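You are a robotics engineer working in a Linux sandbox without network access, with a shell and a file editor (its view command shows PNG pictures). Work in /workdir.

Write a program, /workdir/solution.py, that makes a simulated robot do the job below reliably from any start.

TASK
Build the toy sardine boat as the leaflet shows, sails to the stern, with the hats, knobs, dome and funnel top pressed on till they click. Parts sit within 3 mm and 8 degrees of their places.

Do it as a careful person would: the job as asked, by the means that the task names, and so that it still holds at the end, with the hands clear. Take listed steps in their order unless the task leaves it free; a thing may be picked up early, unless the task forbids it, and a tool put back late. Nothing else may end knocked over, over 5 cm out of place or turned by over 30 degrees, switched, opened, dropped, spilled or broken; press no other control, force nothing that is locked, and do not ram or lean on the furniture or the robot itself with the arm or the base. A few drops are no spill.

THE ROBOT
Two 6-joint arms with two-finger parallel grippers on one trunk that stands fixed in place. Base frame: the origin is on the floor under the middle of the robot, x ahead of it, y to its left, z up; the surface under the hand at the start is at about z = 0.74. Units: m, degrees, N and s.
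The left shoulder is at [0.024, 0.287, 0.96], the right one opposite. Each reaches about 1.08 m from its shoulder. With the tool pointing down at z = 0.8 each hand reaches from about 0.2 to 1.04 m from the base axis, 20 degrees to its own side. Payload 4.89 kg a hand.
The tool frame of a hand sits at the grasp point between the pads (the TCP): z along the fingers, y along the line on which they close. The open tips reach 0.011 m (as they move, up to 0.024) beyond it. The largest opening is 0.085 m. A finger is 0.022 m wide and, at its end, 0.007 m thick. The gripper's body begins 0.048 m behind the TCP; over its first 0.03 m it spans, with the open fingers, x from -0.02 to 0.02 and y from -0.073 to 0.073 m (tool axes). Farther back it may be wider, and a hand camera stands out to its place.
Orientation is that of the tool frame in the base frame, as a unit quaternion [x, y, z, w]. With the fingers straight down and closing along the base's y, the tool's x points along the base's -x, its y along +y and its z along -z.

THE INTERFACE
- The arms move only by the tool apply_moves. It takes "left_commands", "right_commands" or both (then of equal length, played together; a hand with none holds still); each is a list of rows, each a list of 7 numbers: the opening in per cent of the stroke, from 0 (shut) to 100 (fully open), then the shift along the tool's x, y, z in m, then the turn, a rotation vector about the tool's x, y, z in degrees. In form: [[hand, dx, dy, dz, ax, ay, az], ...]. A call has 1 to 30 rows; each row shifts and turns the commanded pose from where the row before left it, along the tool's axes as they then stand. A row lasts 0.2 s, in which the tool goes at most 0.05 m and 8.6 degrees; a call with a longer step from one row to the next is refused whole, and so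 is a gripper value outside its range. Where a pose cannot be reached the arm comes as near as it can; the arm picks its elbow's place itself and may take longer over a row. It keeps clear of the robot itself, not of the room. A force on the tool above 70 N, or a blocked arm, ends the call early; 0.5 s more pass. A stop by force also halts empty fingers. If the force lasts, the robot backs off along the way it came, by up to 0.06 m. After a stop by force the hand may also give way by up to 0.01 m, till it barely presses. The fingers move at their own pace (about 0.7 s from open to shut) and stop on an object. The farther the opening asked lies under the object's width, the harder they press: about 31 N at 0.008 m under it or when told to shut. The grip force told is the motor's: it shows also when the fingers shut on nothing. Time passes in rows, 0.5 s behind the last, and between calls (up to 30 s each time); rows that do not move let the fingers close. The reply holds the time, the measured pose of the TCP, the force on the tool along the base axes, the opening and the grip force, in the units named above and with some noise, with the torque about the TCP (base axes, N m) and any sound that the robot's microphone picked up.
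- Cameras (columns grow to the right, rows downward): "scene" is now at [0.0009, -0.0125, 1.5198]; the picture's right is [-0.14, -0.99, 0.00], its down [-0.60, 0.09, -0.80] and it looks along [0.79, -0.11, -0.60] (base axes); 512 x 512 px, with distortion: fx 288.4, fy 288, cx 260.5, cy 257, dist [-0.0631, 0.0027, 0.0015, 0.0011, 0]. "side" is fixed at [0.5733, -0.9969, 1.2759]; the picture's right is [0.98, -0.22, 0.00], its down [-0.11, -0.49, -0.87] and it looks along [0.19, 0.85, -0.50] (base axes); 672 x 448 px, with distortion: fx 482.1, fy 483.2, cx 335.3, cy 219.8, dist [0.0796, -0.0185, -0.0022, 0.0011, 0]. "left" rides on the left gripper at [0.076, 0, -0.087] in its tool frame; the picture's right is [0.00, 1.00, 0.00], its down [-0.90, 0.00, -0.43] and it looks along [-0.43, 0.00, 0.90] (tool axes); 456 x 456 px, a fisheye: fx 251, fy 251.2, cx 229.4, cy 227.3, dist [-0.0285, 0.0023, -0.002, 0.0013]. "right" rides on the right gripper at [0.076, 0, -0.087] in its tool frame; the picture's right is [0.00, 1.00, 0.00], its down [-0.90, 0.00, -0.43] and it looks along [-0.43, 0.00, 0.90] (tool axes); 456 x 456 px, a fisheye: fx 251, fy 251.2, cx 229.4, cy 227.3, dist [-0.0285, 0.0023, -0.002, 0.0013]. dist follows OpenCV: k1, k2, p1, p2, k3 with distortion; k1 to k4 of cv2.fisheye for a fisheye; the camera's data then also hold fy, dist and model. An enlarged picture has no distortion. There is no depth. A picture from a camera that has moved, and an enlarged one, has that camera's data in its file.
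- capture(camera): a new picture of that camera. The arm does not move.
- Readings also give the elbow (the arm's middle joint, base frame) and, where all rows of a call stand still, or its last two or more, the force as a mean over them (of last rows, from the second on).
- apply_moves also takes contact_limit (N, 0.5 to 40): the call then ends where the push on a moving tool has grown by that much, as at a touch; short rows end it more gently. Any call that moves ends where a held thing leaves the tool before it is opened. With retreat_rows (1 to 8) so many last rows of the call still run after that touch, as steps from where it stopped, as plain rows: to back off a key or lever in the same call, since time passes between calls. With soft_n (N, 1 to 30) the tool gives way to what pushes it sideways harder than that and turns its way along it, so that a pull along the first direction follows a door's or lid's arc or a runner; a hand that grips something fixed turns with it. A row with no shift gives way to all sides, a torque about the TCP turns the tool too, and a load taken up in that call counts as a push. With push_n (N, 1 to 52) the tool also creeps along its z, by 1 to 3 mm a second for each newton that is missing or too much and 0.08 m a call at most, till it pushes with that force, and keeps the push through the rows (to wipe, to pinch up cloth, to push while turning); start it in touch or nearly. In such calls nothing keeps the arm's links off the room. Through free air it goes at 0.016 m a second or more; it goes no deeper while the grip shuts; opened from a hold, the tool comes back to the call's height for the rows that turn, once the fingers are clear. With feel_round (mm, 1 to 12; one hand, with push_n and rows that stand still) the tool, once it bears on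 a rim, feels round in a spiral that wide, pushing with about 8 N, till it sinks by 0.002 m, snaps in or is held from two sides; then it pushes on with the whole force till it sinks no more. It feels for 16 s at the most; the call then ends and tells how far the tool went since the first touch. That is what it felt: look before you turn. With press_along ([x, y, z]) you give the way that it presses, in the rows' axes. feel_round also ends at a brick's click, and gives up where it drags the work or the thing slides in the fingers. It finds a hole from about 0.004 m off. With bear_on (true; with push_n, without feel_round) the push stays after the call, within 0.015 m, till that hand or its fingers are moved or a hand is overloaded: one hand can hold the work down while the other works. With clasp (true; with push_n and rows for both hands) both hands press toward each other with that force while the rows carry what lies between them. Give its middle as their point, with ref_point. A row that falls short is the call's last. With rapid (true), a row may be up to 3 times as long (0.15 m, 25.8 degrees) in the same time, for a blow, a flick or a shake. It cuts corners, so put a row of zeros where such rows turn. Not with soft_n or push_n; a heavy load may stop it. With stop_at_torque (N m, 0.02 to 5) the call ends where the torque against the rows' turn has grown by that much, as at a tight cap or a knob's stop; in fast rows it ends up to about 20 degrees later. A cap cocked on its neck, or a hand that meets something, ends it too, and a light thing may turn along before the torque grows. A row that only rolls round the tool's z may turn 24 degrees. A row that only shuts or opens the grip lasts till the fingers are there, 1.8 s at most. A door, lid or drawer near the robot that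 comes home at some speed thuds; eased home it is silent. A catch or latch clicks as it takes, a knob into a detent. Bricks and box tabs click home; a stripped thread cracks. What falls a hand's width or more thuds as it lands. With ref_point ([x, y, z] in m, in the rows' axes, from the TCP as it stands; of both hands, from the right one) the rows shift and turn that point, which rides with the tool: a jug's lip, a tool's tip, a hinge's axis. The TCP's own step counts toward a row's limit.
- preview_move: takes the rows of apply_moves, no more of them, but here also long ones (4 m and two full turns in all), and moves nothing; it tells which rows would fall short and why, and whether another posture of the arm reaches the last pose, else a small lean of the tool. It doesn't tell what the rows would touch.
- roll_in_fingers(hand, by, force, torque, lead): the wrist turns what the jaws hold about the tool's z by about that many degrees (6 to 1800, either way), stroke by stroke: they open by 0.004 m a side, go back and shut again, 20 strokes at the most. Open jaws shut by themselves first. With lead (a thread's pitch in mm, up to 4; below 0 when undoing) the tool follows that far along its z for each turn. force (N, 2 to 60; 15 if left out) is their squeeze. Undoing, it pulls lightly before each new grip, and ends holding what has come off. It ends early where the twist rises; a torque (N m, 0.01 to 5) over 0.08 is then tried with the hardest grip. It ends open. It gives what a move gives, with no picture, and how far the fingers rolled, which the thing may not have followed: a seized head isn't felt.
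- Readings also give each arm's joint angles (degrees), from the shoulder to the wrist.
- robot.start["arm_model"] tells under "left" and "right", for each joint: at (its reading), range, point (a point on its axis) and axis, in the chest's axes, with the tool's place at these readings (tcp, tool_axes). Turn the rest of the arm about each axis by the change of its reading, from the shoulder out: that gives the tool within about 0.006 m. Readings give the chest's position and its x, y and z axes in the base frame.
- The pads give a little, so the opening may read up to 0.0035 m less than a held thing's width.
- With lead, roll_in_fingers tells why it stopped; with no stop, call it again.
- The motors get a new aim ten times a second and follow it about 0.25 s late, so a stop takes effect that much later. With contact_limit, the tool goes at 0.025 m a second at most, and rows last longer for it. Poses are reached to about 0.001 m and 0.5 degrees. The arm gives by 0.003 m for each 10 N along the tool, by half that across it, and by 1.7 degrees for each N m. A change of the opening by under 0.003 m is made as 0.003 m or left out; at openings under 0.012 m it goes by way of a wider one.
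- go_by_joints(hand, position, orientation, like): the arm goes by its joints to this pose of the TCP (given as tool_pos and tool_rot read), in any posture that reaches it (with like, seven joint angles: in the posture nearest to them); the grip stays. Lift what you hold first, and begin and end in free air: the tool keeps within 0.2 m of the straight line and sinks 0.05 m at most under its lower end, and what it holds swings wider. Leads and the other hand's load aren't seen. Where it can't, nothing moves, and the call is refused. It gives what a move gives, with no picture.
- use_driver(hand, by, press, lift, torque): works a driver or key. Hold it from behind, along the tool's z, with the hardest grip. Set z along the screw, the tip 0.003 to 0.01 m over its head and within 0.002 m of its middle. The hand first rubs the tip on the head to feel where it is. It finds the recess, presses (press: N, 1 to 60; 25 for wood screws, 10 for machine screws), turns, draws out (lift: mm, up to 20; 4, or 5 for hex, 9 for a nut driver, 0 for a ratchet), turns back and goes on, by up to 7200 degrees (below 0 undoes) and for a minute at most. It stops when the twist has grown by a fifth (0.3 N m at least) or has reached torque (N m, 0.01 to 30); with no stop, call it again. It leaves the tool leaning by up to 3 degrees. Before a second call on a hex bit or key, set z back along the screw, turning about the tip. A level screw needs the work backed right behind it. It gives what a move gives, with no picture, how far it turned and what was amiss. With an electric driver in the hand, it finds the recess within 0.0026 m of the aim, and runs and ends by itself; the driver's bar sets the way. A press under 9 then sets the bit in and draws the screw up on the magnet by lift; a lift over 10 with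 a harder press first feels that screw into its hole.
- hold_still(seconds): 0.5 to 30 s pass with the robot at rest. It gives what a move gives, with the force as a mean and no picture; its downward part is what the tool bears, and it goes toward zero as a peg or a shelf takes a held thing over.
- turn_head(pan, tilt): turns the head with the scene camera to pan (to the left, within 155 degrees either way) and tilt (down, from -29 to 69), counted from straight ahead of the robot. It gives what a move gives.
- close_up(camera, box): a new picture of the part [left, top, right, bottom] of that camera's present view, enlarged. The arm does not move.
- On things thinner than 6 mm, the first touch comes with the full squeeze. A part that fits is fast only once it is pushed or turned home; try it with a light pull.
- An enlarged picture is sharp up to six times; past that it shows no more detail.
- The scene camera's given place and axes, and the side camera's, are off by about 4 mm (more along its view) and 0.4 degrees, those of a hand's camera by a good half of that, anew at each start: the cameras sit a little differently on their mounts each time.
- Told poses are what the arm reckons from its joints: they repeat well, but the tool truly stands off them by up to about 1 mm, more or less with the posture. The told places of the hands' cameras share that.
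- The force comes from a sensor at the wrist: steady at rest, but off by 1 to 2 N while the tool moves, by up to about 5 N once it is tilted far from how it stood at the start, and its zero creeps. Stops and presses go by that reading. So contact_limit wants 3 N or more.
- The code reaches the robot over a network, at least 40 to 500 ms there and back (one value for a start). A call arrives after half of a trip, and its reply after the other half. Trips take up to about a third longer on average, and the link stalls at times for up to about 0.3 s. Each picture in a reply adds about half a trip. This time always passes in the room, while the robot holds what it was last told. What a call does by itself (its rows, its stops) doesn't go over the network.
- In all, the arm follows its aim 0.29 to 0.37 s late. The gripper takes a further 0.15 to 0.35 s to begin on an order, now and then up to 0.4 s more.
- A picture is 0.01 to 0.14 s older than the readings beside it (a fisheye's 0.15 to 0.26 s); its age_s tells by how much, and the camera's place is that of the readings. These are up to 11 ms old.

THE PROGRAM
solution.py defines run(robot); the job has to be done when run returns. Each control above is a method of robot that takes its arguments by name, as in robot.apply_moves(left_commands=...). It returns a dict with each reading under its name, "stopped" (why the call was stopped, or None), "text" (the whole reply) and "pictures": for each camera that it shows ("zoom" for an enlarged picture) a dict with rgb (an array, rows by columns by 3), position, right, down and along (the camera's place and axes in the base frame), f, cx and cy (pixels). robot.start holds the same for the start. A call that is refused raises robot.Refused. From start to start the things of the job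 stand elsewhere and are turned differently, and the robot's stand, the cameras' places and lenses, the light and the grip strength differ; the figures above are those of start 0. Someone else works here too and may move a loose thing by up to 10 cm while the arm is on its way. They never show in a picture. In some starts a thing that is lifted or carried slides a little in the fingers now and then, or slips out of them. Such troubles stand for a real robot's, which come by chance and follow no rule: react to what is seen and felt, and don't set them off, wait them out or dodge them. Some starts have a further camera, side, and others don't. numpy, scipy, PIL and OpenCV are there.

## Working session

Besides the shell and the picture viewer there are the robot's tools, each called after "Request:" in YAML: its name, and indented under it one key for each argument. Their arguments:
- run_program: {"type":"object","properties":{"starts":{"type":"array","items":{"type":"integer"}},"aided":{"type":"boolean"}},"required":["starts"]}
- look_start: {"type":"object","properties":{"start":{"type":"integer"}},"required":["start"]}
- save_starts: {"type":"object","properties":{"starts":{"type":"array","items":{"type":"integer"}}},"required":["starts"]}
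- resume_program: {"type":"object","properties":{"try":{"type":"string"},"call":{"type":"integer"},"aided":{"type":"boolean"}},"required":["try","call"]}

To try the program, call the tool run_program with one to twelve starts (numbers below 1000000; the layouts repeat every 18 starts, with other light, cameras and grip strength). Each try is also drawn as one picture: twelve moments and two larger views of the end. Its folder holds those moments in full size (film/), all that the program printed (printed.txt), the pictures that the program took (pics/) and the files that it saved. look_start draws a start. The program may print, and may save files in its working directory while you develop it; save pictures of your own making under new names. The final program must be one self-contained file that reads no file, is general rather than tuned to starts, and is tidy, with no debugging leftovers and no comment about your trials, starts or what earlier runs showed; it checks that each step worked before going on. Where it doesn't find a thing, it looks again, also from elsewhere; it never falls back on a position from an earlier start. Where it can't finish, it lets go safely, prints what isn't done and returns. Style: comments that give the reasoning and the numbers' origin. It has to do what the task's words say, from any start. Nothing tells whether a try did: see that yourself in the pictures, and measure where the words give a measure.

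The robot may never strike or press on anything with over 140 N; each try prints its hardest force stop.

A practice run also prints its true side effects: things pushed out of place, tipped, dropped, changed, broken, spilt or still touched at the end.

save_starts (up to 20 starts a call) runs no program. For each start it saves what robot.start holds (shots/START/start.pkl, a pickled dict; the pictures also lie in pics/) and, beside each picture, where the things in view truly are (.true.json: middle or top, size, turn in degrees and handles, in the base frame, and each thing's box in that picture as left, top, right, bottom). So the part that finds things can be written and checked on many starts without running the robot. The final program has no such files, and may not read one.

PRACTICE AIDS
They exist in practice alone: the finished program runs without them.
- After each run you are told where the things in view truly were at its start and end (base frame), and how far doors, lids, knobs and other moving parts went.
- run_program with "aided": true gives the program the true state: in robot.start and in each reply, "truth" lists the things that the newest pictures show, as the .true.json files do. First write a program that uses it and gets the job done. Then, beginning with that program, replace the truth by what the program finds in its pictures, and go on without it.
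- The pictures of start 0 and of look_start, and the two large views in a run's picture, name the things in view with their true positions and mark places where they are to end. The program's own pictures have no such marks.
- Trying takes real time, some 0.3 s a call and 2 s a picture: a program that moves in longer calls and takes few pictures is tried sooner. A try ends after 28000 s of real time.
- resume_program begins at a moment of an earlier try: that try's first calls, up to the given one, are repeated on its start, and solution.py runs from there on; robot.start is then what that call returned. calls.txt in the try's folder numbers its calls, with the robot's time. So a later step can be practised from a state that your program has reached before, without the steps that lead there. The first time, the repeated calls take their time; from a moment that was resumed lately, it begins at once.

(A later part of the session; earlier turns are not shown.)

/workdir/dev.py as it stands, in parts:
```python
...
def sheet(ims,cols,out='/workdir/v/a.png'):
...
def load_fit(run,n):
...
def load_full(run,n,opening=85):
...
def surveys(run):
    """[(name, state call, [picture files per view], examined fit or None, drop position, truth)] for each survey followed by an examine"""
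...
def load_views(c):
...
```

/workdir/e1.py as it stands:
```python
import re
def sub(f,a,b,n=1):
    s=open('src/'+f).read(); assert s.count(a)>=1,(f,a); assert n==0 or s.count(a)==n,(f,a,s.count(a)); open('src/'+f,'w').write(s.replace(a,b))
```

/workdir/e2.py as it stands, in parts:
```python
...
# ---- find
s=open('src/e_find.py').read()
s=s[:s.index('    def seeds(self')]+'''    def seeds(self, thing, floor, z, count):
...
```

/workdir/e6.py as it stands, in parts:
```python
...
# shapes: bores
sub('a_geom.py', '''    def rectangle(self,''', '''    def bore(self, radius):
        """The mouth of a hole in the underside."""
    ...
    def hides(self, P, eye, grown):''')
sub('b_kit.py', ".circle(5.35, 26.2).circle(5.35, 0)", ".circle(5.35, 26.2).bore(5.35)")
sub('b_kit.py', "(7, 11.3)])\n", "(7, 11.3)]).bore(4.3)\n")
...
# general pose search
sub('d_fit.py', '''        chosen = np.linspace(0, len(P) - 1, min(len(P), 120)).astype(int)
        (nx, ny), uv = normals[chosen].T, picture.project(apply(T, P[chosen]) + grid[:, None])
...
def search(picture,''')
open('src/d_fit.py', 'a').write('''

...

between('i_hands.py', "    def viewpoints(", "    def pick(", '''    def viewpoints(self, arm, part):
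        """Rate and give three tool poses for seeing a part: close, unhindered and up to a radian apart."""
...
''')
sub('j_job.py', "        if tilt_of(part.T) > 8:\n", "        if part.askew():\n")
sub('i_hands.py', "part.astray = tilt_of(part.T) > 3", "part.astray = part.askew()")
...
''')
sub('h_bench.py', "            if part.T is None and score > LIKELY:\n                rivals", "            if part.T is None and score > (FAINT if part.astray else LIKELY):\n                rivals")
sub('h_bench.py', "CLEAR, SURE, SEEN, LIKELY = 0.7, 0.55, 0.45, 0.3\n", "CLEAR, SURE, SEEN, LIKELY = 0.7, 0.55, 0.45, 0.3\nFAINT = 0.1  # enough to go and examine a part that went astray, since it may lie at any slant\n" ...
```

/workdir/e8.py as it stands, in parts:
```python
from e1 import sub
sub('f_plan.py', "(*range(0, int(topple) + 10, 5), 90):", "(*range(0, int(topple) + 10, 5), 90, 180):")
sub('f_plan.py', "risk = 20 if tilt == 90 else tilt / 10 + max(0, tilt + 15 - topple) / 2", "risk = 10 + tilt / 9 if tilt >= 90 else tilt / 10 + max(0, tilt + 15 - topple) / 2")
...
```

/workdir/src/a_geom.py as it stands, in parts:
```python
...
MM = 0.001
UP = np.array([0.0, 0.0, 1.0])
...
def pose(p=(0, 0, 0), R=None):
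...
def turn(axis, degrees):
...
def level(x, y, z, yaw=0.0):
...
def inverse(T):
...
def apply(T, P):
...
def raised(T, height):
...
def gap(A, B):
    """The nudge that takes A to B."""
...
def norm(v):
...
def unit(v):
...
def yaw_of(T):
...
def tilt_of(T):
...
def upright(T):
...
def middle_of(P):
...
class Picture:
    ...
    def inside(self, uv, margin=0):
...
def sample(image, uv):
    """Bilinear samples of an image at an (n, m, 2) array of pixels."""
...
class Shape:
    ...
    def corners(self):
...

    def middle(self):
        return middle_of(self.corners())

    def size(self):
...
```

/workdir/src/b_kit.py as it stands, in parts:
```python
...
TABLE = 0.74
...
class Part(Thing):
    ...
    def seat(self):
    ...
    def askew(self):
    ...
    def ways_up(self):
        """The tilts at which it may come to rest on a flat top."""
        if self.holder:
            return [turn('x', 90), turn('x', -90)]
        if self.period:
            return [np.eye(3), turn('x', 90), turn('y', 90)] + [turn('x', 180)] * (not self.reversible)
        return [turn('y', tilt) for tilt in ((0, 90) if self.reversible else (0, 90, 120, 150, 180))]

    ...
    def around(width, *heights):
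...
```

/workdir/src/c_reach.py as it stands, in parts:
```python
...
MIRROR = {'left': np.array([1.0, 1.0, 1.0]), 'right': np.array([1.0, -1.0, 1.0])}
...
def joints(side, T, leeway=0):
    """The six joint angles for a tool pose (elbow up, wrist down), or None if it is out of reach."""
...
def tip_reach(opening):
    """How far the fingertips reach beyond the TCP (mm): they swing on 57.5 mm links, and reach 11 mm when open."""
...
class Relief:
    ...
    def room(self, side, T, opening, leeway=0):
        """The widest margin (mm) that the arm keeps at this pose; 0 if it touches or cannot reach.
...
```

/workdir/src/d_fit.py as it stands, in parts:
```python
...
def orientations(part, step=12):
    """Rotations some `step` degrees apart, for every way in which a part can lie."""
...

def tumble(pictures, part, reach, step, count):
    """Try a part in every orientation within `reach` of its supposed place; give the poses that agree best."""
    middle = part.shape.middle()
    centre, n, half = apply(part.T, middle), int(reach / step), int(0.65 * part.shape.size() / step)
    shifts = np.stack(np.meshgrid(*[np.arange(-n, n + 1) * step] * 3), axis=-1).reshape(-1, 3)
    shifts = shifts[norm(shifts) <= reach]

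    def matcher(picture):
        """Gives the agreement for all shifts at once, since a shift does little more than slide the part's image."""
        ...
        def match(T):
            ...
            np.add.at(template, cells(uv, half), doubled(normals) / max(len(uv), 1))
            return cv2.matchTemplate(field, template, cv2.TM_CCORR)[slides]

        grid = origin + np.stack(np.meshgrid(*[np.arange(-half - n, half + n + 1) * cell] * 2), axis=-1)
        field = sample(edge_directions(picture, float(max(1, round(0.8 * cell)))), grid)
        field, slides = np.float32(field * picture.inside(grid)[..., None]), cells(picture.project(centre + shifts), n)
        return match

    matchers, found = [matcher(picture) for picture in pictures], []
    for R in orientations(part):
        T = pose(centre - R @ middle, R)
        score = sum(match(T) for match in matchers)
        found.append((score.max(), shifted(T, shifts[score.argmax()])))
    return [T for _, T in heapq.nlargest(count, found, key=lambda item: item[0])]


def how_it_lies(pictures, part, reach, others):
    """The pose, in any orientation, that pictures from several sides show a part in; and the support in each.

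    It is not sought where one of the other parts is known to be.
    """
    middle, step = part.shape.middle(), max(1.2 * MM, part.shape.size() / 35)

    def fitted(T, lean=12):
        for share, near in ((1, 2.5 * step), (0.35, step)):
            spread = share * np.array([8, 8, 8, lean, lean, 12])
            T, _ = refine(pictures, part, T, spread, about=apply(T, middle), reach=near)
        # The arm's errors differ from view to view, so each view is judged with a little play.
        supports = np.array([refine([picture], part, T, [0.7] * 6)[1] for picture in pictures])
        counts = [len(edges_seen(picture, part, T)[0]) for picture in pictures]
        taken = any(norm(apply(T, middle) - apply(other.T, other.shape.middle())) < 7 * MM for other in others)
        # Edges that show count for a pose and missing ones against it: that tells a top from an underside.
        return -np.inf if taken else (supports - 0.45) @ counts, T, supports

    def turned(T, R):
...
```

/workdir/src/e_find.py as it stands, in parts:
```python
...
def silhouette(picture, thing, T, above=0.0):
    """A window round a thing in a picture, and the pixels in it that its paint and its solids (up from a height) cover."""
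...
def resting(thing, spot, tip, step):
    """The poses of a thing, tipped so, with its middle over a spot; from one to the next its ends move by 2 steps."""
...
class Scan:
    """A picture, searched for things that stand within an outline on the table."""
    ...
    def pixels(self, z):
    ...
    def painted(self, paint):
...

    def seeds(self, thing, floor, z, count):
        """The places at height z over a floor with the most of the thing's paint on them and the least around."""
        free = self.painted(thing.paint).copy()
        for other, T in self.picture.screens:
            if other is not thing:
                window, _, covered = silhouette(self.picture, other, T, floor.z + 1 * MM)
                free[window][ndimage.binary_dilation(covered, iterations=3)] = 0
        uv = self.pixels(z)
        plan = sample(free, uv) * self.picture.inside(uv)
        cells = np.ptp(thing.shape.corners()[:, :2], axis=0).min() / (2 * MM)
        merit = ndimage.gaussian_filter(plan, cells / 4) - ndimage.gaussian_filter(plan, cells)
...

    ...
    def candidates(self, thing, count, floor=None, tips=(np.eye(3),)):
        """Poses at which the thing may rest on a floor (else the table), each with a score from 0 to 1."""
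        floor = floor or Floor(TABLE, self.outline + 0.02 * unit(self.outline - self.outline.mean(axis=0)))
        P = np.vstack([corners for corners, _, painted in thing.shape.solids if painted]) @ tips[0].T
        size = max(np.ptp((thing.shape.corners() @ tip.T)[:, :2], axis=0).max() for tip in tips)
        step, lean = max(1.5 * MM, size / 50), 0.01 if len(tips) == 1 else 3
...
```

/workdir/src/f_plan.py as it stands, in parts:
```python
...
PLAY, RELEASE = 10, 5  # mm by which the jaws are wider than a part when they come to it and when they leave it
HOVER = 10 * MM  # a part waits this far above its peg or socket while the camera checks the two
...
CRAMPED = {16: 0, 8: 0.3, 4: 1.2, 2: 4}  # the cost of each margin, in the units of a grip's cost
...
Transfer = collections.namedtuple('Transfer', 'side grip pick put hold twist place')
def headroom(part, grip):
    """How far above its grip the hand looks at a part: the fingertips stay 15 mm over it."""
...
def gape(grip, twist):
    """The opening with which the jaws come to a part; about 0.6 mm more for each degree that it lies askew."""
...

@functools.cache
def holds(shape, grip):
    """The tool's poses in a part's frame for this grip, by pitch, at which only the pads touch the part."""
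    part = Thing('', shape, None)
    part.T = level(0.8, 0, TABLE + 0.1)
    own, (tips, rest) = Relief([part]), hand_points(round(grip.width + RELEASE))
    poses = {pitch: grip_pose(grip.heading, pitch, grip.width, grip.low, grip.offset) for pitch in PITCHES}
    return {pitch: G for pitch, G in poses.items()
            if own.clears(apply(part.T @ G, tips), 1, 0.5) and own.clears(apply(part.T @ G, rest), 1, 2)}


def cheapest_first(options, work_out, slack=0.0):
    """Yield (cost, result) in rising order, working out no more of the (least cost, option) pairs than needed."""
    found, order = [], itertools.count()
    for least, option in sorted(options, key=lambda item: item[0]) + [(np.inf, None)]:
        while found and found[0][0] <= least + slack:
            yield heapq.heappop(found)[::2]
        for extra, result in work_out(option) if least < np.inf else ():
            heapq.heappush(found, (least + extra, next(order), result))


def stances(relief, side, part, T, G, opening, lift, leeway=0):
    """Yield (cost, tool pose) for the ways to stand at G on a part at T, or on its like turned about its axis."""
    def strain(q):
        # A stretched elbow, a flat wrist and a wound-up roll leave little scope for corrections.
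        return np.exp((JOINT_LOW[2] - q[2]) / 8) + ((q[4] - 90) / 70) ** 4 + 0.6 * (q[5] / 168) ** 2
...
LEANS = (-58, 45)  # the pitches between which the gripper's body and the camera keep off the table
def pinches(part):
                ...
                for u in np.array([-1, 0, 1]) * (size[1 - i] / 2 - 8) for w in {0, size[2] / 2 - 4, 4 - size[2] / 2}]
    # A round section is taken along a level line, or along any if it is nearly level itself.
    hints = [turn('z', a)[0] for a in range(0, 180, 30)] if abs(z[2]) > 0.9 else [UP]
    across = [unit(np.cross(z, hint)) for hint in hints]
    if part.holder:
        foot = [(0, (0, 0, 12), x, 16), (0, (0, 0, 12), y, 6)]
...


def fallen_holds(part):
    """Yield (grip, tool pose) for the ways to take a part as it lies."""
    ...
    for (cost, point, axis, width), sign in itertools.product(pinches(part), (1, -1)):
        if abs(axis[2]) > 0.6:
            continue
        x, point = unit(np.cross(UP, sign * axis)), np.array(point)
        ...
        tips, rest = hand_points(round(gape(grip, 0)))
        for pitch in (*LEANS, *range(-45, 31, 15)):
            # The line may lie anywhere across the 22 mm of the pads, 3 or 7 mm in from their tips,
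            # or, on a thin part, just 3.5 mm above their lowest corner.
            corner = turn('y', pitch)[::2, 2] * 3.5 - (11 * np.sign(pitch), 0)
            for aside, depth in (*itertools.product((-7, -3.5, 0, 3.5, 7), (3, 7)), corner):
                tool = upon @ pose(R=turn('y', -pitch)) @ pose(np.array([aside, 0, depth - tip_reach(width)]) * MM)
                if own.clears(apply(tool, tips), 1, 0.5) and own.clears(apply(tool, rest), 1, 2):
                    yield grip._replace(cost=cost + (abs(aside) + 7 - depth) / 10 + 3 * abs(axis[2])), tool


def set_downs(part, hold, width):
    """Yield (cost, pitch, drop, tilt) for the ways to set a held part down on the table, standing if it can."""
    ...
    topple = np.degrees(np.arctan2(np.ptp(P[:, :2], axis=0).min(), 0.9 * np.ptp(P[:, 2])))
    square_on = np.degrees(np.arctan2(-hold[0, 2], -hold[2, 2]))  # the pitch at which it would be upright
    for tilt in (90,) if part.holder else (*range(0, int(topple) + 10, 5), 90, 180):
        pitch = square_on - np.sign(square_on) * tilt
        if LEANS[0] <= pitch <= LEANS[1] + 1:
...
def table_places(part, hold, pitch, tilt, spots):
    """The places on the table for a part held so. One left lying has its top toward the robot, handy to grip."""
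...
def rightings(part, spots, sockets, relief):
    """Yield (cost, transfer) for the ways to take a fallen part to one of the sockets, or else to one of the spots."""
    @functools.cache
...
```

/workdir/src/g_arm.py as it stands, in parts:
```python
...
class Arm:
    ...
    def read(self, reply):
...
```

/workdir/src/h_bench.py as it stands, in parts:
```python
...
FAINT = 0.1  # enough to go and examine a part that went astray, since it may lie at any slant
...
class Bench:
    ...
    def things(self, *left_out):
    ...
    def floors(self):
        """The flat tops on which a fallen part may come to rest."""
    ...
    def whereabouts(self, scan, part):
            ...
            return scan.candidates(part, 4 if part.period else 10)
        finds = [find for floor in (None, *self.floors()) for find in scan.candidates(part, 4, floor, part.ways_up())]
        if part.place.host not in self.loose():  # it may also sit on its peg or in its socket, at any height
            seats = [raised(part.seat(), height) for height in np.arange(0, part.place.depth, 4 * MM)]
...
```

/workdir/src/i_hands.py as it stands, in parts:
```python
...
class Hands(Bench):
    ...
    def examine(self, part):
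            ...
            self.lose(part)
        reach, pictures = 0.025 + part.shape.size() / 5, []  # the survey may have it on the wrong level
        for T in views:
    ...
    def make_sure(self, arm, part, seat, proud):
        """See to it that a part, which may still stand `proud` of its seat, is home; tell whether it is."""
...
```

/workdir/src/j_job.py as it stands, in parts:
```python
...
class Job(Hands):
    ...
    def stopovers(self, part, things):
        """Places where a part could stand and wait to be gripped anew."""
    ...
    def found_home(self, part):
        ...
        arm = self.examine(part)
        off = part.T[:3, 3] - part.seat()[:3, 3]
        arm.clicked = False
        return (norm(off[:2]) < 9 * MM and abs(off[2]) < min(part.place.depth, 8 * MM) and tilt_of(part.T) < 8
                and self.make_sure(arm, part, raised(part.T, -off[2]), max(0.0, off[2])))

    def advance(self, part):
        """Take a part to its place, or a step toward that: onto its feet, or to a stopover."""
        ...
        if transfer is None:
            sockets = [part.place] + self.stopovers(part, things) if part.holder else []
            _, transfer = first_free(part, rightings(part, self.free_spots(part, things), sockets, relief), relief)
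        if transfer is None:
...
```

View /workdir/v/a.png

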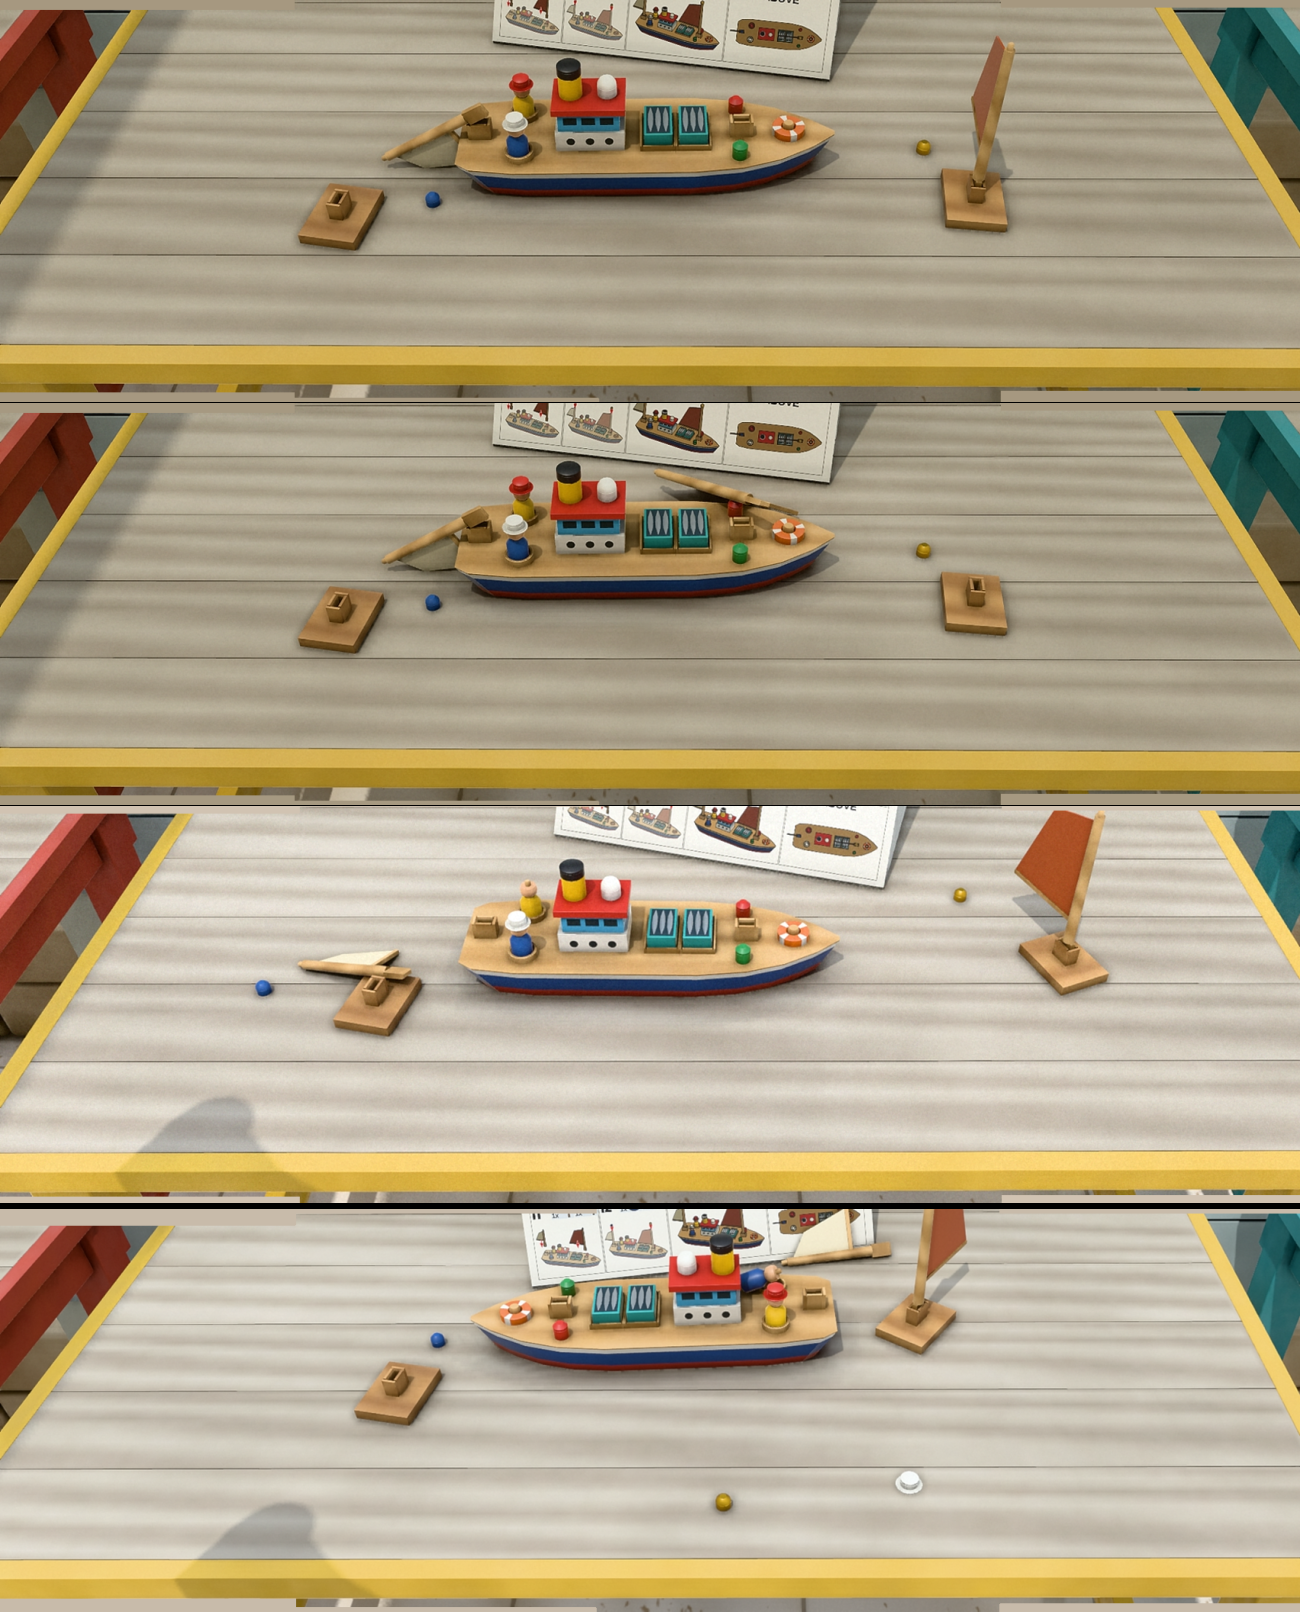

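```bash
cd /workdir; cat > e9.py <<'E'
from e1 import sub
sub('e_find.py','''    def seeds(self, thing, floor, z, count):
        """The places at height z over a floor with the most of the thing's paint on them and the least around."""
        free = self.painted(thing.paint).copy()
        for other, T in self.picture.screens:
            if other is not thing:
                window, _, covered = silhouette(self.picture, other, T, floor.z + 1 * MM)
                free[window][ndimage.binary_dilation(covered, iterations=3)] = 0
        uv = self.pixels(z)
        plan = sample(free, uv) * self.picture.inside(uv)
        cells''','''    def unclaimed(self, thing, floor, z):
        """A plan, at height z, of where the thing's paint shows beside what is known to rise above the floor's."""
        free = self.painted(thing.paint).copy()
        for other, T in self.picture.screens:
            if other is not thing:
                window, _, covered = silhouette(self.picture, other, T, floor + 1 * MM)
                free[window][ndimage.binary_dilation(covered, iterations=3)] = 0
        uv = self.pixels(z)
        return sample(free, uv) * self.picture.inside(uv)

    def streaks(self, sail):
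        """Rough (score, pose) pairs for a fallen sail: at whatever slant it leans, its mast shows against the table."""
        wood = ndimage.binary_opening(self.unclaimed(sail, TABLE, TABLE + 0.015) > 0.5, np.ones((3, 3)))
        amount = ndimage.gaussian_filter(np.float32(wood & (self.depth > 0)), 15)  # a whole mast gives about 0.15
        peaks = (amount == ndimage.maximum_filter(amount, 30)) & (amount > 0.02)
        return [(FAINT + min(0.15, worth), resting(sail, (*spot, TABLE), turn('x', 90), 1)[0])
                for spot, worth in zip(self.grid[peaks], amount[peaks])]

    def seeds(self, thing, floor, z, count):
        """The places at height z over a floor with the most of the thing's paint on them and the least around."""
        plan = self.unclaimed(thing, floor.z, z)
        cells''')
sub('h_bench.py','''        finds = [find for floor in (None, *self.floors()) for find in scan.candidates(part, 4, floor, part.ways_up())]
''','''        finds = scan.streaks(part) if part.holder else [find for floor in (None, *self.floors())
                                                        for find in scan.candidates(part, 4, floor, part.ways_up())]
''')
sub('b_kit.py','''        if self.holder:
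            return [turn('x', 90), turn('x', -90)]
''','')
E
python3 e9.py; cat > t14.py <<'E'
from dev import *
for r,calls in ((219,(538,597,733,762,791)),(222,(744,897)),(223,(664,711,810,853))):
    for c in surveys(f'024_start{r}'):
        if c['call'] not in calls: continue
        b,P=load_views(c); p=b.by[c['name']]; p.astray=True; p.T=None; out=[]; t=time.time()
        if r==219 and c['name']=='main sail':
            b.by['mizzen sail'].T=load_fit('024_start219',107)[1]['T']*0+level(.88,.24,.77)@pose(R=turn('x',-105))@pose((0.02,0,-.068))
        for pic in P:
            pic.screens=pic.screens+[(t_,t_.T) for t_ in b.things()]
            s=sorted(Scan(pic,b.top).streaks(p),key=lambda f:-f[0])[:3]
            out.append(' '.join(f"{f[0]-FAINT:.2f}/{norm((apply(f[1],p.shape.middle())-c['at'])[:2])*1e3:.0f}" for f in s))
        print(r,c['name'],c['call'],' | '.join(out),round(time.time()-t))
E
python3 t14.py
```

```text
219 mizzen sail 538 0.15/43 |  |  | 0.13/19 |  |  1
219 mizzen sail 597 0.15/43 |  |  | 0.15/27 |  |  1
219 main sail 733 0.15/51 0.15/453 0.07/327 | 0.04/47 0.02/34 | 0.04/58 | 0.15/452 |  | 0.15/462 1
219 main sail 762 0.15/51 0.15/453 0.07/327 | 0.15/45 | 0.08/33 | 0.15/453 |  | 0.15/460 1
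219 main sail 791 0.15/50 0.15/452 0.07/326 | 0.15/32 | 0.07/39 | 0.15/434 |  | 0.09/453 1
222 mizzen sail 744 0.15/25 |  |  | 0.11/39 0
222 main sail 897 0.15/47 0.15/381 0.15/561 | 0.11/364 0.03/68 | 0.15/46 0
223 mizzen sail 664 0.09/61 | 0.15/33 | 0.12/51 0
223 mizzen sail 711 0.10/61 0.04/50 | 0.14/33 | 0.08/67 |  |  |  1
223 main sail 810 0.15/74 0.15/214 0.15/773 0
223 main sail 853 0.15/241 0.15/63 0.15/511 | 0.15/63 0.08/357 | 0.15/244 0.15/57 0
```

```bash
cd /workdir; cat > e9.py <<'E'
from e1 import sub
sub('i_hands.py','''reach, pictures = 0.025 + part.shape.size() / 5, []  # the survey may have it on the wrong level''','''reach, pictures = 0.02 + 0.4 * part.shape.size(), []  # the survey may have it on the wrong level''')
sub('d_fit.py','''    matchers, found = [matcher(picture) for picture in pictures], []
    for R in orientations(part):
        T = pose(centre - R @ middle, R)
        score = sum(match(T) for match in matchers)
''','''    matchers, corners, found = [matcher(picture) for picture in pictures], part.shape.corners(), []
    for R in orientations(part):
        T = pose(centre - R @ middle, R)
        score = sum(match(T) for match in matchers) * (apply(T, corners)[:, 2].min() + shifts[:, 2] > TABLE - 2 * step)
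''')
sub('d_fit.py','''        # Edges that show count for a pose and missing ones against it: that tells a top from an underside.
        return -np.inf if taken else (supports - 0.45) @ counts, T, supports
''','''        sunk = apply(T, part.shape.corners())[:, 2].min() < TABLE - 5 * MM
        # Edges that show count for a pose and missing ones against it: that tells a top from an underside.
        return (-np.inf, T, 0 * supports) if taken or sunk else ((supports - 0.45) @ counts, T, supports)
''')
sub('d_fit.py','''    It is not sought where one of the other parts is known to be.''','''    It is not sought in the table, nor where one of the other parts is known to be.''')
E
python3 e9.py; cat > t9.py <<'E'
from dev import *
rng=np.random.default_rng(1)
for a in sys.argv[1:]:
    run,n=a.split(':'); pics,part,by,D=load_full(run if '_' in run else '024_start'+run,int(n))
    m=part.shape.middle(); true=apply(D['T'],m)
    if part.holder:
        d=rng.normal(size=2); d*=0.3*part.shape.size()/norm(d)
        part.T=resting(part,(*(true[:2]+d),TABLE),turn('x',90),1)[0]
    t=time.time(); T,s=how_it_lies(pics,part,0.02+0.4*part.shape.size(),[])
    print(a,part.name,'off',round(norm(apply(part.T,m)-true)*1e3),'->',round(norm(apply(T,m)-true)*1e3,1),'axis',round(np.degrees(np.arccos(min(1,T[:3,2]@D['T'][:3,2])))),s,round(time.time()-t),flush=True)
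E
(python3 t9.py 219:176 219:200 222:173 222:197 219:168 > o1.txt &  python3 t9.py 223:137 223:175 223:188 023_start209:80 219:123 > o2.txt; wait); cat o1.txt o2.txt
```

```text
219:176 main sail off 69 -> 0.0 axis 0 [0.87 0.89 0.8 ] 94
219:200 main sail off 69 -> 58.2 axis 73 [0.36 0.48 0.35] 92
222:173 mizzen sail off 45 -> 0.0 axis 0 [0.93 0.79 0.89] 80
222:197 mizzen sail off 45 -> 0.0 axis 0 [0.91 0.88 0.98] 71
219:168 main sail off 66 -> 64.1 axis 131 [0.   0.44 0.25] 82
223:137 mizzen sail off 49 -> 82.9 axis 91 [0.51 0.55] 54
223:175 main sail off 66 -> 0.0 axis 0 [0.91 0.84 0.99] 91
223:188 main sail off 66 -> 4.6 axis 3 [0.65 0.56 0.22] 89
023_start209:80 mizzen sail off 46 -> 5.7 axis 12 [0.86 0.82] 52
219:123 mizzen sail off 52 -> 10.9 axis 174 [0.62 0.53 0.55] 69
```

```bash
cd /workdir; cat > t15.py <<'E'
from dev import *
import inspect
rng=np.random.default_rng(1)
src=open('src/d_fit.py').read(); src=src[src.index('def tumble'):src.index('def how_it_lies')]
src=src.replace("    return [T for _, T in heapq","    return found,matchers,shifts,centre\n    return [T for _, T in heapq"); exec(src)
for a in sys.argv[1:]:
    run,n=a.split(':'); pics,part,by,D=load_full(run if '_' in run else '024_start'+run,int(n))
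    m=part.shape.middle(); true=apply(D['T'],m)
    d=rng.normal(size=2); d*=0.3*part.shape.size()/norm(d)
    part.T=resting(part,(*(true[:2]+d),TABLE),turn('x',90),1)[0]
    t=time.time(); found,M,shifts,centre=tumble(pics,part,0.02+0.4*part.shape.size(),part.shape.size()/35,40)
    found.sort(key=lambda f:-f[0])
    R=D['T'][:3,:3]; s=sum(mm(pose(centre-R@m,R)) for mm in M)
    near=[(i,round(float(f[0]),2),round(np.degrees(norm(gap(f[1],D['T'])[3:]))),round(norm(apply(f[1],m)-true)*1e3)) for i,f in enumerate(found) if norm(apply(f[1],m)-true)<0.015 and norm(gap(f[1],D['T'])[3:])<0.35]
    print(a,'top',[round(float(found[i][0]),2) for i in (0,10,40,200,1000)],'exact',round(s.max(),2),round(norm(centre+shifts[s.argmax()]-true)*1e3),near[:4],round(time.time()-t),flush=True)
E
(python3 t15.py 219:176 219:200 222:173  > o1.txt &  python3 t15.py 223:137 223:188 023_start209:80  > o2.txt; wait); cat o1.txt o2.txt
```

```text
219:176 top [1.3, 1.16, 1.07, 0.9, 0.67] exact 1.13 11 [(5, 1.21, 13, 3), (7, 1.18, 12, 9), (26, 1.12, 8, 7), (82, 1.01, 7, 9)] 68
219:200 top [1.3, 1.16, 1.08, 0.93, 0.69] exact 0.85 39 [(161, 0.96, 7, 9), (318, 0.88, 17, 9), (428, 0.84, 14, 9), (809, 0.73, 11, 4)] 66
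222:173 top [1.16, 1.01, 0.91, 0.79, 0.62] exact 1.16 4 [(0, 1.16, 4, 4), (2, 1.06, 15, 5), (4, 1.06, 14, 3), (5, 1.04, 11, 8)] 60
223:137 top [1.06, 1.0, 0.92, 0.76, 0.5] exact 0.84 17 [(105, 0.83, 16, 11), (161, 0.78, 18, 14), (206, 0.75, 18, 2), (212, 0.75, 11, 2)] 39
223:188 top [0.94, 0.89, 0.81, 0.72, 0.58] exact 0.88 4 [(9, 0.89, 11, 5), (25, 0.83, 8, 5), (33, 0.82, 12, 5), (71, 0.79, 18, 12)] 67
023_start209:80 top [0.73, 0.67, 0.61, 0.54, 0.45] exact 0.59 3 [(30, 0.63, 11, 8), (45, 0.61, 14, 6), (58, 0.6, 12, 3), (65, 0.59, 17, 13)] 39
```

```bash
cd /workdir; cat > e9.py <<'E'
from e1 import sub
sub('i_hands.py','''reach, pictures = 0.02 + 0.4 * part.shape.size(), []  # the survey may have it on the wrong level''','''reach, pictures = 0.025 + part.shape.size() / 5, []  # the survey may have it on the wrong level''')
sub('a_geom.py','''    def middle(self):
        return middle_of(self.corners())
''','''    def body(self):
        """The corners of the solids that bear the thing's own paint."""
        return np.vstack([corners for corners, _, painted in self.solids if painted])

    def middle(self):
        return middle_of(self.body())
''')
sub('e_find.py','''        P = np.vstack([corners for corners, _, painted in thing.shape.solids if painted]) @ tips[0].T
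''','''        P = thing.shape.body() @ tips[0].T
''')
sub('e_find.py','''        return [(FAINT + min(0.15, worth), resting(sail, (*spot, TABLE), turn('x', 90), 1)[0])
                for spot, worth in zip(self.grid[peaks], amount[peaks])]
''','''        lying = pose(R=turn('x', 90)) @ pose(-sail.shape.middle())
        return [(FAINT + min(0.15, worth), level(*spot, TABLE + 0.015) @ lying)
                for spot, worth in zip(self.grid[peaks], amount[peaks])]
''')
E
python3 e9.py; cat > t16.py <<'E'
from dev import *
# streak guesses vs. the mast's true middle, then how_it_lies from them
todo={'a':((219,791,176),(219,879,200),(222,744,173),(222,897,None)),'b':((223,664,137),(223,748,None),(223,810,175),(223,853,188))}[sys.argv[1]]
for r,call,fit in todo:
    c=next(c for c in surveys(f'024_start{r}') if c['call']==call); fit=c['fit']
    b,P=load_views(c); p=b.by[c['name']]; p.astray=True; p.T=None
    pics,part,by,D=load_full(f'024_start{r}',fit); m=part.shape.middle(); true=apply(D['T'],m); S=[]
    for pic in P:
        pic.screens=pic.screens+[(t_,t_.T) for t_ in b.things()]
        S+=[f for f in Scan(pic,b.top).streaks(p) if norm(apply(f[1],m)-true)<0.15]
    part.T=max(S,key=lambda f:f[0])[1]; t=time.time()
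    T,s=how_it_lies(pics,part,0.025+part.shape.size()/5,[])
    print(r,fit,part.name,'offs',[round(norm(apply(f[1],m)-true)*1e3) for f in S],'->',round(norm(apply(T,m)-true)*1e3,1),'axis',round(np.degrees(np.arccos(min(1,T[:3,2]@D['T'][:3,2])))),s,round(time.time()-t),flush=True)
E
(python3 t16.py a > o1.txt &  python3 t16.py b > o2.txt; wait); cat o1.txt o2.txt
```

```text
219 176 main sail offs [61, 43, 84] -> 0.0 axis 0 [0.87 0.88 0.8 ] 82
219 200 main sail offs [61, 46, 84] -> 0.0 axis 0 [0.86 0.87 0.83] 84
222 173 mizzen sail offs [3, 19] -> 0.0 axis 0 [0.93 0.79 0.9 ] 70
222 291 main sail offs [35, 56, 20] -> 0.0 axis 0 [0.84 0.93 0.87] 77
223 137 mizzen sail offs [66, 32, 54] -> 65.6 axis 84 [0.44 0.25] 45
223 160 mizzen sail offs [66, 50, 38, 66] -> 47.3 axis 140 [0.44 0.3 ] 47
223 175 main sail offs [69] -> 0.0 axis 0 [0.91 0.84 0.99] 80
223 194 main sail offs [48, 44, 49] -> 0.0 axis 0 [0.79 0.95 0.72] 82
```

```bash
cd /workdir; cat > e9.py <<'E'
from e1 import sub
sub('f_plan.py','''    # A round section is taken along a level line, or along any if it is nearly level itself.
    hints = [turn('z', a)[0] for a in range(0, 180, 30)] if abs(z[2]) > 0.9 else [UP]
    across = [unit(np.cross(z, hint)) for hint in hints]
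''','''    first = unit(np.cross(z, UP)) if abs(z[2]) < 0.999 else x  # the level one of the lines across a round section
    across = [np.cos(a) * first + np.sin(a) * np.cross(z, first) for a in np.radians(range(0, 180, 15))]
''')
sub('f_plan.py','''        if abs(axis[2]) > 0.6:
''','''        if abs(axis[2]) > 0.75:
''')
sub('f_plan.py','''        for pitch in (*LEANS, *range(-45, 31, 15)):
''','''        for pitch in np.arange(-60, 46, 7.5).clip(*LEANS):
''')
sub('f_plan.py','''            for aside, depth in (*itertools.product((-7, -3.5, 0, 3.5, 7), (3, 7)), corner):
                tool = upon @ pose(R=turn('y', -pitch)) @ pose(np.array([aside, 0, depth - tip_reach(width)]) * MM)
''','''            leaning = upon @ pose(R=turn('y', -pitch))
            for aside, depth in (*itertools.product((-7, -3.5, 0, 3.5, 7), (3, 7)), corner):
                tool = leaning @ pose(np.array([aside, 0, depth - tip_reach(width)]) * MM)
''')
sub('f_plan.py','''    @functools.cache
    def takes(side, index):
        grip, tool = grips[index]
        return (joints(side, raised(tool, headroom(part, grip))) is not None
                and relief.room(side, tool, gape(grip, 0)))

    def with_arms(option):
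        index, pitch, drop, tilt = option
        grip, tool = grips[index]
        hold = inverse(tool) @ part.T
        for side in (side for side in MIRROR if takes(side, index)):
            for place in sockets if pitch is None else table_places(part, hold, pitch, tilt, spots):
                put = raised(place.host.T @ place.seat, drop) @ inverse(hold)
                margin = (joints(side, raised(put, place.depth + HOVER)) is not None
                          and relief.room(side, put, grip.width + RELEASE))
                if margin:
                    way = Transfer(side, grip, tool, put, hold, 0, place)
                    yield CRAMPED[margin] + CRAMPED[takes(side, index)], way
                    break

    grips, into_socket = list(fallen_holds(part)), [(0, None, 0, 0)] * bool(sockets)
    return cheapest_first([(grip.cost + cost, (index, *how)) for index, (grip, tool) in enumerate(grips)
                           for cost, *how in [*into_socket, *set_downs(part, inverse(tool) @ part.T, grip.width)]],
                          with_arms, slack=0.5)
''','''    def room(side, tool, lift, opening):
        return joints(side, raised(tool, lift)) is not None and relief.room(side, tool, opening)

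    def onward(option):
        way, places, drop = option
        for place in places:
            put = raised(place.host.T @ place.seat, drop) @ inverse(way.hold)
            margin = room(way.side, put, place.depth + HOVER, way.grip.width + RELEASE)
            if margin:
                return [(CRAMPED[margin], way._replace(put=put, place=place))]
        return []

    options = []
    for (grip, tool), side in itertools.product(fallen_holds(part), MIRROR):
        margin = room(side, tool, headroom(part, grip), gape(grip, 0))
        if margin:
            way, least = Transfer(side, grip, tool, None, inverse(tool) @ part.T, 0, None), grip.cost + CRAMPED[margin]
            options += [(least + 2 * k, (way, [socket], 0)) for k, socket in enumerate(sockets)]
            options += [(least + cost, (way, table_places(part, way.hold, pitch, tilt, spots), drop))
                        for cost, pitch, drop, tilt in set_downs(part, way.hold, grip.width)]
    return cheapest_first(options, onward, slack=0.5)
''')
sub('f_plan.py','''            options += [(least + 2 * k, (way, [socket], 0)) for k, socket in enumerate(sockets)]
''','''            options.append((least, (way, sockets, 0)))
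''')
sub('j_job.py','''            sockets = [part.place] + self.stopovers(part, things) if part.holder else []
''','''            # The lean of the hand may let a fallen sail into its socket only the wrong way round, for a start.
            reversed_ = part.place._replace(seat=part.place.seat @ level(0, 0, 0, 180))
            sockets = [part.place, *self.stopovers(part, things), reversed_] if part.holder else []
''')
sub('j_job.py','''        off = part.T[:3, 3] - part.seat()[:3, 3]
        arm.clicked = False
        return (norm(off[:2]) < 9 * MM and abs(off[2]) < min(part.place.depth, 8 * MM) and tilt_of(part.T) < 8
                and self.make_sure(arm, part, raised(part.T, -off[2]), max(0.0, off[2])))
''','''        off = part.T[:3, 3] - part.seat()[:3, 3]
        turned = (yaw_of(part.T) - yaw_of(part.seat()) + 8) % part.period > 16 if part.period else False
        arm.clicked = False
        return (norm(off[:2]) < 9 * MM and abs(off[2]) < min(part.place.depth, 8 * MM) and tilt_of(part.T) < 8
                and not turned and self.make_sure(arm, part, raised(part.T, -off[2]), max(0.0, off[2])))
''')
E
python3 e9.py; (python3 t12.py 222:197 222:173 223:175 223:188 222:291 > o1.txt & python3 t12.py 219:176 221:70 222:130 223:115 223:137 023_start207:18 023_start209:80 >o2.txt; wait); cat o1.txt o2.txt
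```

```text
== 222:197 mizzen sail [0.67 0.1  0.75] 91
  left c0.8 w10 z127 [0>91 t0 dz0] hull [0.9  0.25 0.78] 1
  left c0.0 w10 z105 [15>15 t0 dz0 ok] hull [0.9  0.25 0.78] 2
== 222:173 mizzen sail [0.87 0.4  0.75] 98
  left c1.1 w10 z127 [30>-68 t0 dz0] mizzen sail's holder [0.83 0.36 0.75] 1
  left c0.0 w10 z105 [15>15 t0 dz0 ok] hull [0.9  0.25 0.78] 2
== 223:175 main sail [ 1.05 -0.38  0.75] 90
  right c0.5 w16 z12 [-8>-8 t90 dz0] table [ 0.77 -0.07  0.75] 1
  left c1.1 w10 z177 [-58>32 t0 dz0] hull [0.94 0.24 0.78] 2
  left c0.0 w10 z177 [-58>-58 t0 dz0] hull [0.94 0.24 0.78] 5
  left c0.0 w10 z177 [-58>-58 t0 dz0] hull [0.94 0.24 0.78] 8
== 223:188 main sail [ 0.67 -0.07  0.75] 91
  left c1.1 w10 z177 [0>91 t0 dz0] hull [0.94 0.24 0.78] 1
  left c0.0 w10 z177 [-58>-58 t0 dz0] hull [0.94 0.24 0.78] 4
  left c0.0 w10 z177 [-58>-58 t0 dz0] hull [0.94 0.24 0.78] 7
  left c0.0 w10 z177 [-58>-58 t0 dz0] hull [0.94 0.24 0.78] 10
== 222:291 main sail [ 0.88 -0.19  0.77] 75
  right c1.1 w10 z177 [23>-53 t0 dz0] main sail's holder [ 0.89 -0.37  0.75] 1
  right c1.0 w10 z174 [25>25 t0 dz0 ok] hull [ 0.89 -0.03  0.78] 2
== 219:176 main sail [ 0.97 -0.03  0.79] 108
  right c0.7 w10 z177 [-40>-56 t90 dz0] table [ 0.77 -0.11  0.82] 1
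  right c0.0 w10 z177 [15>-75 t0 dz0] main sail's holder [ 0.82 -0.31  0.75] 4
  right c0.0 w10 z155 [25>25 t0 dz0 ok] hull [ 0.89 -0.08  0.78] 5
== 221:70 green lamp [0.86 0.04 0.75] 0
  left c1.4 w16 z12 [0>-0 t0 dz0] table [0.68 0.02 0.74] 5
  right c0.0 w16 z4 [0>0 t0 dz0 ok] hull [ 0.89 -0.05  0.78] 5
== 222:130 red hat [0.94 0.15 0.79] 0
  left c2.8 w18 z5 [8>8 t0 dz0] table [0.68 0.04 0.74] 8
  left c0.0 w18 z2 [0>0 t0 dz0 ok] deckhand [0.93 0.21 0.82] 9
== 223:115 skipper [0.98 0.03 0.8 ] 63
  right c1.9 w18 z38 [27>-52 t0 dz0] table [ 0.68 -0.02  0.74] 3
  right c0.0 w22 z10 [35>35 t0 dz0 ok] hull [0.99 0.01 0.78] 4
== 223:137 mizzen sail [ 1.1  -0.06  0.75] 92
  FAIL no grip takes the mizzen sail on from where it is 0Traceback (most recent call last):
  File "/workdir/t12.py", line 4, in <module>
    run,n=a.split(':'); b,p=load_case(run if '_' in run else '024_start'+run,int(n))
                            ~~~~~~~~~^^^^^^^^^^^^^^^^^^^^^^^^^^^^^^^^^^^^^^^^^^^^^^^
  File "/workdir/dev.py", line 62, in load_case
    name,call=next(c[:2] for c in cases(run) if c[2]==n)
                                  ~~~~~^^^^^
  File "/workdir/dev.py", line 59, in cases
    if 'examine' in l: out.append((name,call,int(l.split()[-1][1:]),int(re.search(r'tilt (\d+)',l)[1]),sorted(map(float,re.search(r's= \[([^]]*)\]',l)[1].split()))[-2]))
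                                                                                                                        ~~~~~~~~~~~~~~~~~~~~~~~~~~~~~~^^^
TypeError: 'NoneType' object is not subscriptable
```

```bash
cd /workdir; cat > e9.py <<'E'
from e1 import sub
sub('f_plan.py','''def set_downs(part, hold, width):''','''def square_on(hold):
    """The tool's pitch at which a part that is held so would be upright."""
    return np.degrees(np.arctan2(-hold[0, 2], -hold[2, 2]))


def set_downs(part, hold, width):''')
sub('f_plan.py','''    square_on = np.degrees(np.arctan2(-hold[0, 2], -hold[2, 2]))  # the pitch at which it would be upright
''','')
sub('f_plan.py','''pitch = square_on - np.sign(square_on) * tilt''','''pitch = square_on(hold) - np.sign(square_on(hold)) * tilt''')
sub('f_plan.py','''            options.append((least, (way, sockets, 0)))
''','''            if LEANS[0] < square_on(way.hold) < LEANS[1] + 5:  # else the camera does not see the mast's foot
                options.append((least + abs(square_on(way.hold)) / 30, (way, sockets, 0)))
''')
sub('j_job.py','''            reversed_ = part.place._replace(seat=part.place.seat @ level(0, 0, 0, 180))
            sockets = [part.place, *self.stopovers(part, things), reversed_] if part.holder else []
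''','''            backward = [part.place._replace(seat=part.place.seat @ level(0, 0, 0, 180))] * int(part.askew())
            sockets = [part.place, *self.stopovers(part, things), *backward] if part.holder else []
''')
E
python3 e9.py; python3 t12.py 222:197 222:173 223:175 222:291 219:176 > o1.txt; cat o1.txt; grep -n "funnel top" runs/024_start220/log.txt | grep -v "^[0-9]*:survey\|found" | cut -c1-190 | head -20; grep -n "SETBACK\|GIVEUP" runs/024_start220/log.txt | cut -c1-120
```

```text
== 222:197 mizzen sail [0.67 0.1  0.75] 91
  left c1.3 w10 z127 [-58>33 t0 dz0] mizzen sail's holder [0.83 0.36 0.75] 2
  left c0.0 w10 z105 [15>15 t0 dz0 ok] hull [0.9  0.25 0.78] 3
== 222:173 mizzen sail [0.87 0.4  0.75] 98
  left c0.8 w10 z127 [0>-8 t90 dz0] table [0.75 0.1  0.76] 2
  left c0.0 w10 z127 [-58>32 t0 dz-0] mizzen sail's holder [0.83 0.36 0.75] 6
  left c0.0 w10 z105 [15>15 t0 dz0 ok] hull [0.9  0.25 0.78] 7
== 223:175 main sail [ 1.05 -0.38  0.75] 90
  right c0.5 w16 z12 [-8>-8 t90 dz0] table [ 0.77 -0.07  0.75] 1
  left c1.1 w10 z177 [-58>32 t0 dz0] hull [0.94 0.24 0.78] 3
  left c0.0 w10 z177 [-58>32 t90 dz0] table [0.77 0.25 0.82] 7
  left c0.0 w10 z177 [45>-45 t0 dz0] hull [0.94 0.24 0.78] 10
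== 222:291 main sail [ 0.88 -0.19  0.77] 75
  left c1.1 w10 z177 [-38>38 t0 dz0] hull [ 0.89 -0.03  0.78] 2
  right c1.0 w10 z174 [25>25 t0 dz-0] main sail's holder [ 0.89 -0.37  0.75] 3
  right c0.0 w10 z155 [25>25 t0 dz0 ok] hull [ 0.89 -0.03  0.78] 3
== 219:176 main sail [ 0.97 -0.03  0.79] 108
  right c0.7 w10 z177 [-40>-56 t90 dz0] table [ 0.77 -0.11  0.82] 1
  left c0.0 w10 z177 [-58>32 t0 dz0] hull [ 0.89 -0.08  0.78] 4
  right c1.0 w10 z174 [25>25 t0 dz-0] main sail's holder [ 0.82 -0.31  0.75] 5
  right c0.0 w10 z155 [25>25 t0 dz0 ok] hull [ 0.89 -0.08  0.78] 6
120:== funnel top call 190 t=781
121:SETBACK no grip takes the funnel top on from where it is call 190
130:== funnel top call 211 t=856
131:SETBACK no grip takes the funnel top on from where it is call 211
159: pick funnel top left [ 0. 25.  2.  0.  0.] tw 0 pitch -0 at [917.2 268.7 740. ] call 248
160:   locate funnel top s=0.95 d= [-8.2  3.1  0.7 -0.  -0.   0.2] f078
162:SETBACK the fingers met something beside the funnel top call 254
168:== funnel top call 262 t=1000
169:   examine funnel top guess [909.3 271.8 745.6] is [908.3 272.1 746.5] axis [  0.  -0. 100.] tilt 0 s= [88. 93. 91.] f081
170:SETBACK no grip takes the funnel top on from where it is call 269
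175:== funnel top call 277 t=1086
176:   examine funnel top guess [909.3 271.8 745.6] is [908.4 272.2 746.5] axis [  0.   0. 100.] tilt 0 s= [86. 96. 92.] f084
177:SETBACK no grip takes the funnel top on from where it is call 284
182:== funnel top call 292 t=1166
183:   examine funnel top guess [909.3 271.8 745.6] is [908.5 272.  746.8] axis [ -0.  -0. 100.] tilt 0 s= [88. 94. 83.] f087
184:SETBACK no grip takes the funnel top on from where it is call 301
189:== funnel top call 309 t=1240
190:   examine funnel top guess [909.3 271.8 745.6] is [908.5 272.2 746.2] axis [  0.   0. 100.] tilt 0 s= [91. 93. 92.] f090
191:SETBACK no grip takes the funnel top on from where it is call 316
192:GIVEUP funnel top
27:SETBACK test drop of wheelhouse call 45
56:SETBACK test drop of roof call 90
121:SETBACK no grip takes the funnel top on from where it is call 190
131:SETBACK no grip takes the funnel top on from where it is call 211
162:SETBACK the fingers met something beside the funnel top call 254
170:SETBACK no grip takes the funnel top on from where it is call 269
177:SETBACK no grip takes the funnel top on from where it is call 284
184:SETBACK no grip takes the funnel top on from where it is call 301
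191:SETBACK no grip takes the funnel top on from where it is call 316
192:GIVEUP funnel top
203:SETBACK test drop of aft sardine block call 335
238:SETBACK test drop of green lamp call 390
271:SETBACK test drop of red lamp call 452
```

```bash
cd /workdir; cat > e9.py <<'E'
from e1 import sub
sub('f_plan.py','''                options.append((least + abs(square_on(way.hold)) / 30, (way, sockets, 0)))
''','''                options += [(least + abs(square_on(way.hold)) / 30 + rank, (way, [socket], 0))
                            for rank, socket in enumerate(sockets)]
''')
sub('f_plan.py','''to one of the sockets, or else to one of the spots."""''','''to a socket (the best first), or else to a spot."""''')
E
python3 e9.py; python3 t12.py 222:291 220:81; python3 - <<'E'
from dev import *
pics,D=load_fit('024_start220',81); sheet([cv2.resize(p.rgb,(330,330)) for p in pics],3)
E
```

```text
== 222:291 main sail [ 0.88 -0.19  0.77] 75
  right c1.2 w10 z177 [-33>45 t0 dz-0] main sail's holder [ 0.89 -0.37  0.75] 2
  right c0.0 w10 z155 [25>25 t0 dz0 ok] hull [ 0.89 -0.03  0.78] 2
== 220:81 funnel top [0.91 0.27 0.75] 0
  left c0.9 w25 z7 [8>7 t0 dz0] table [0.68 0.16 0.74] 3
  left c0.0 w25 z2 [-15>-15 t0 dz0 ok] hull [0.87 0.03 0.86] 3
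```

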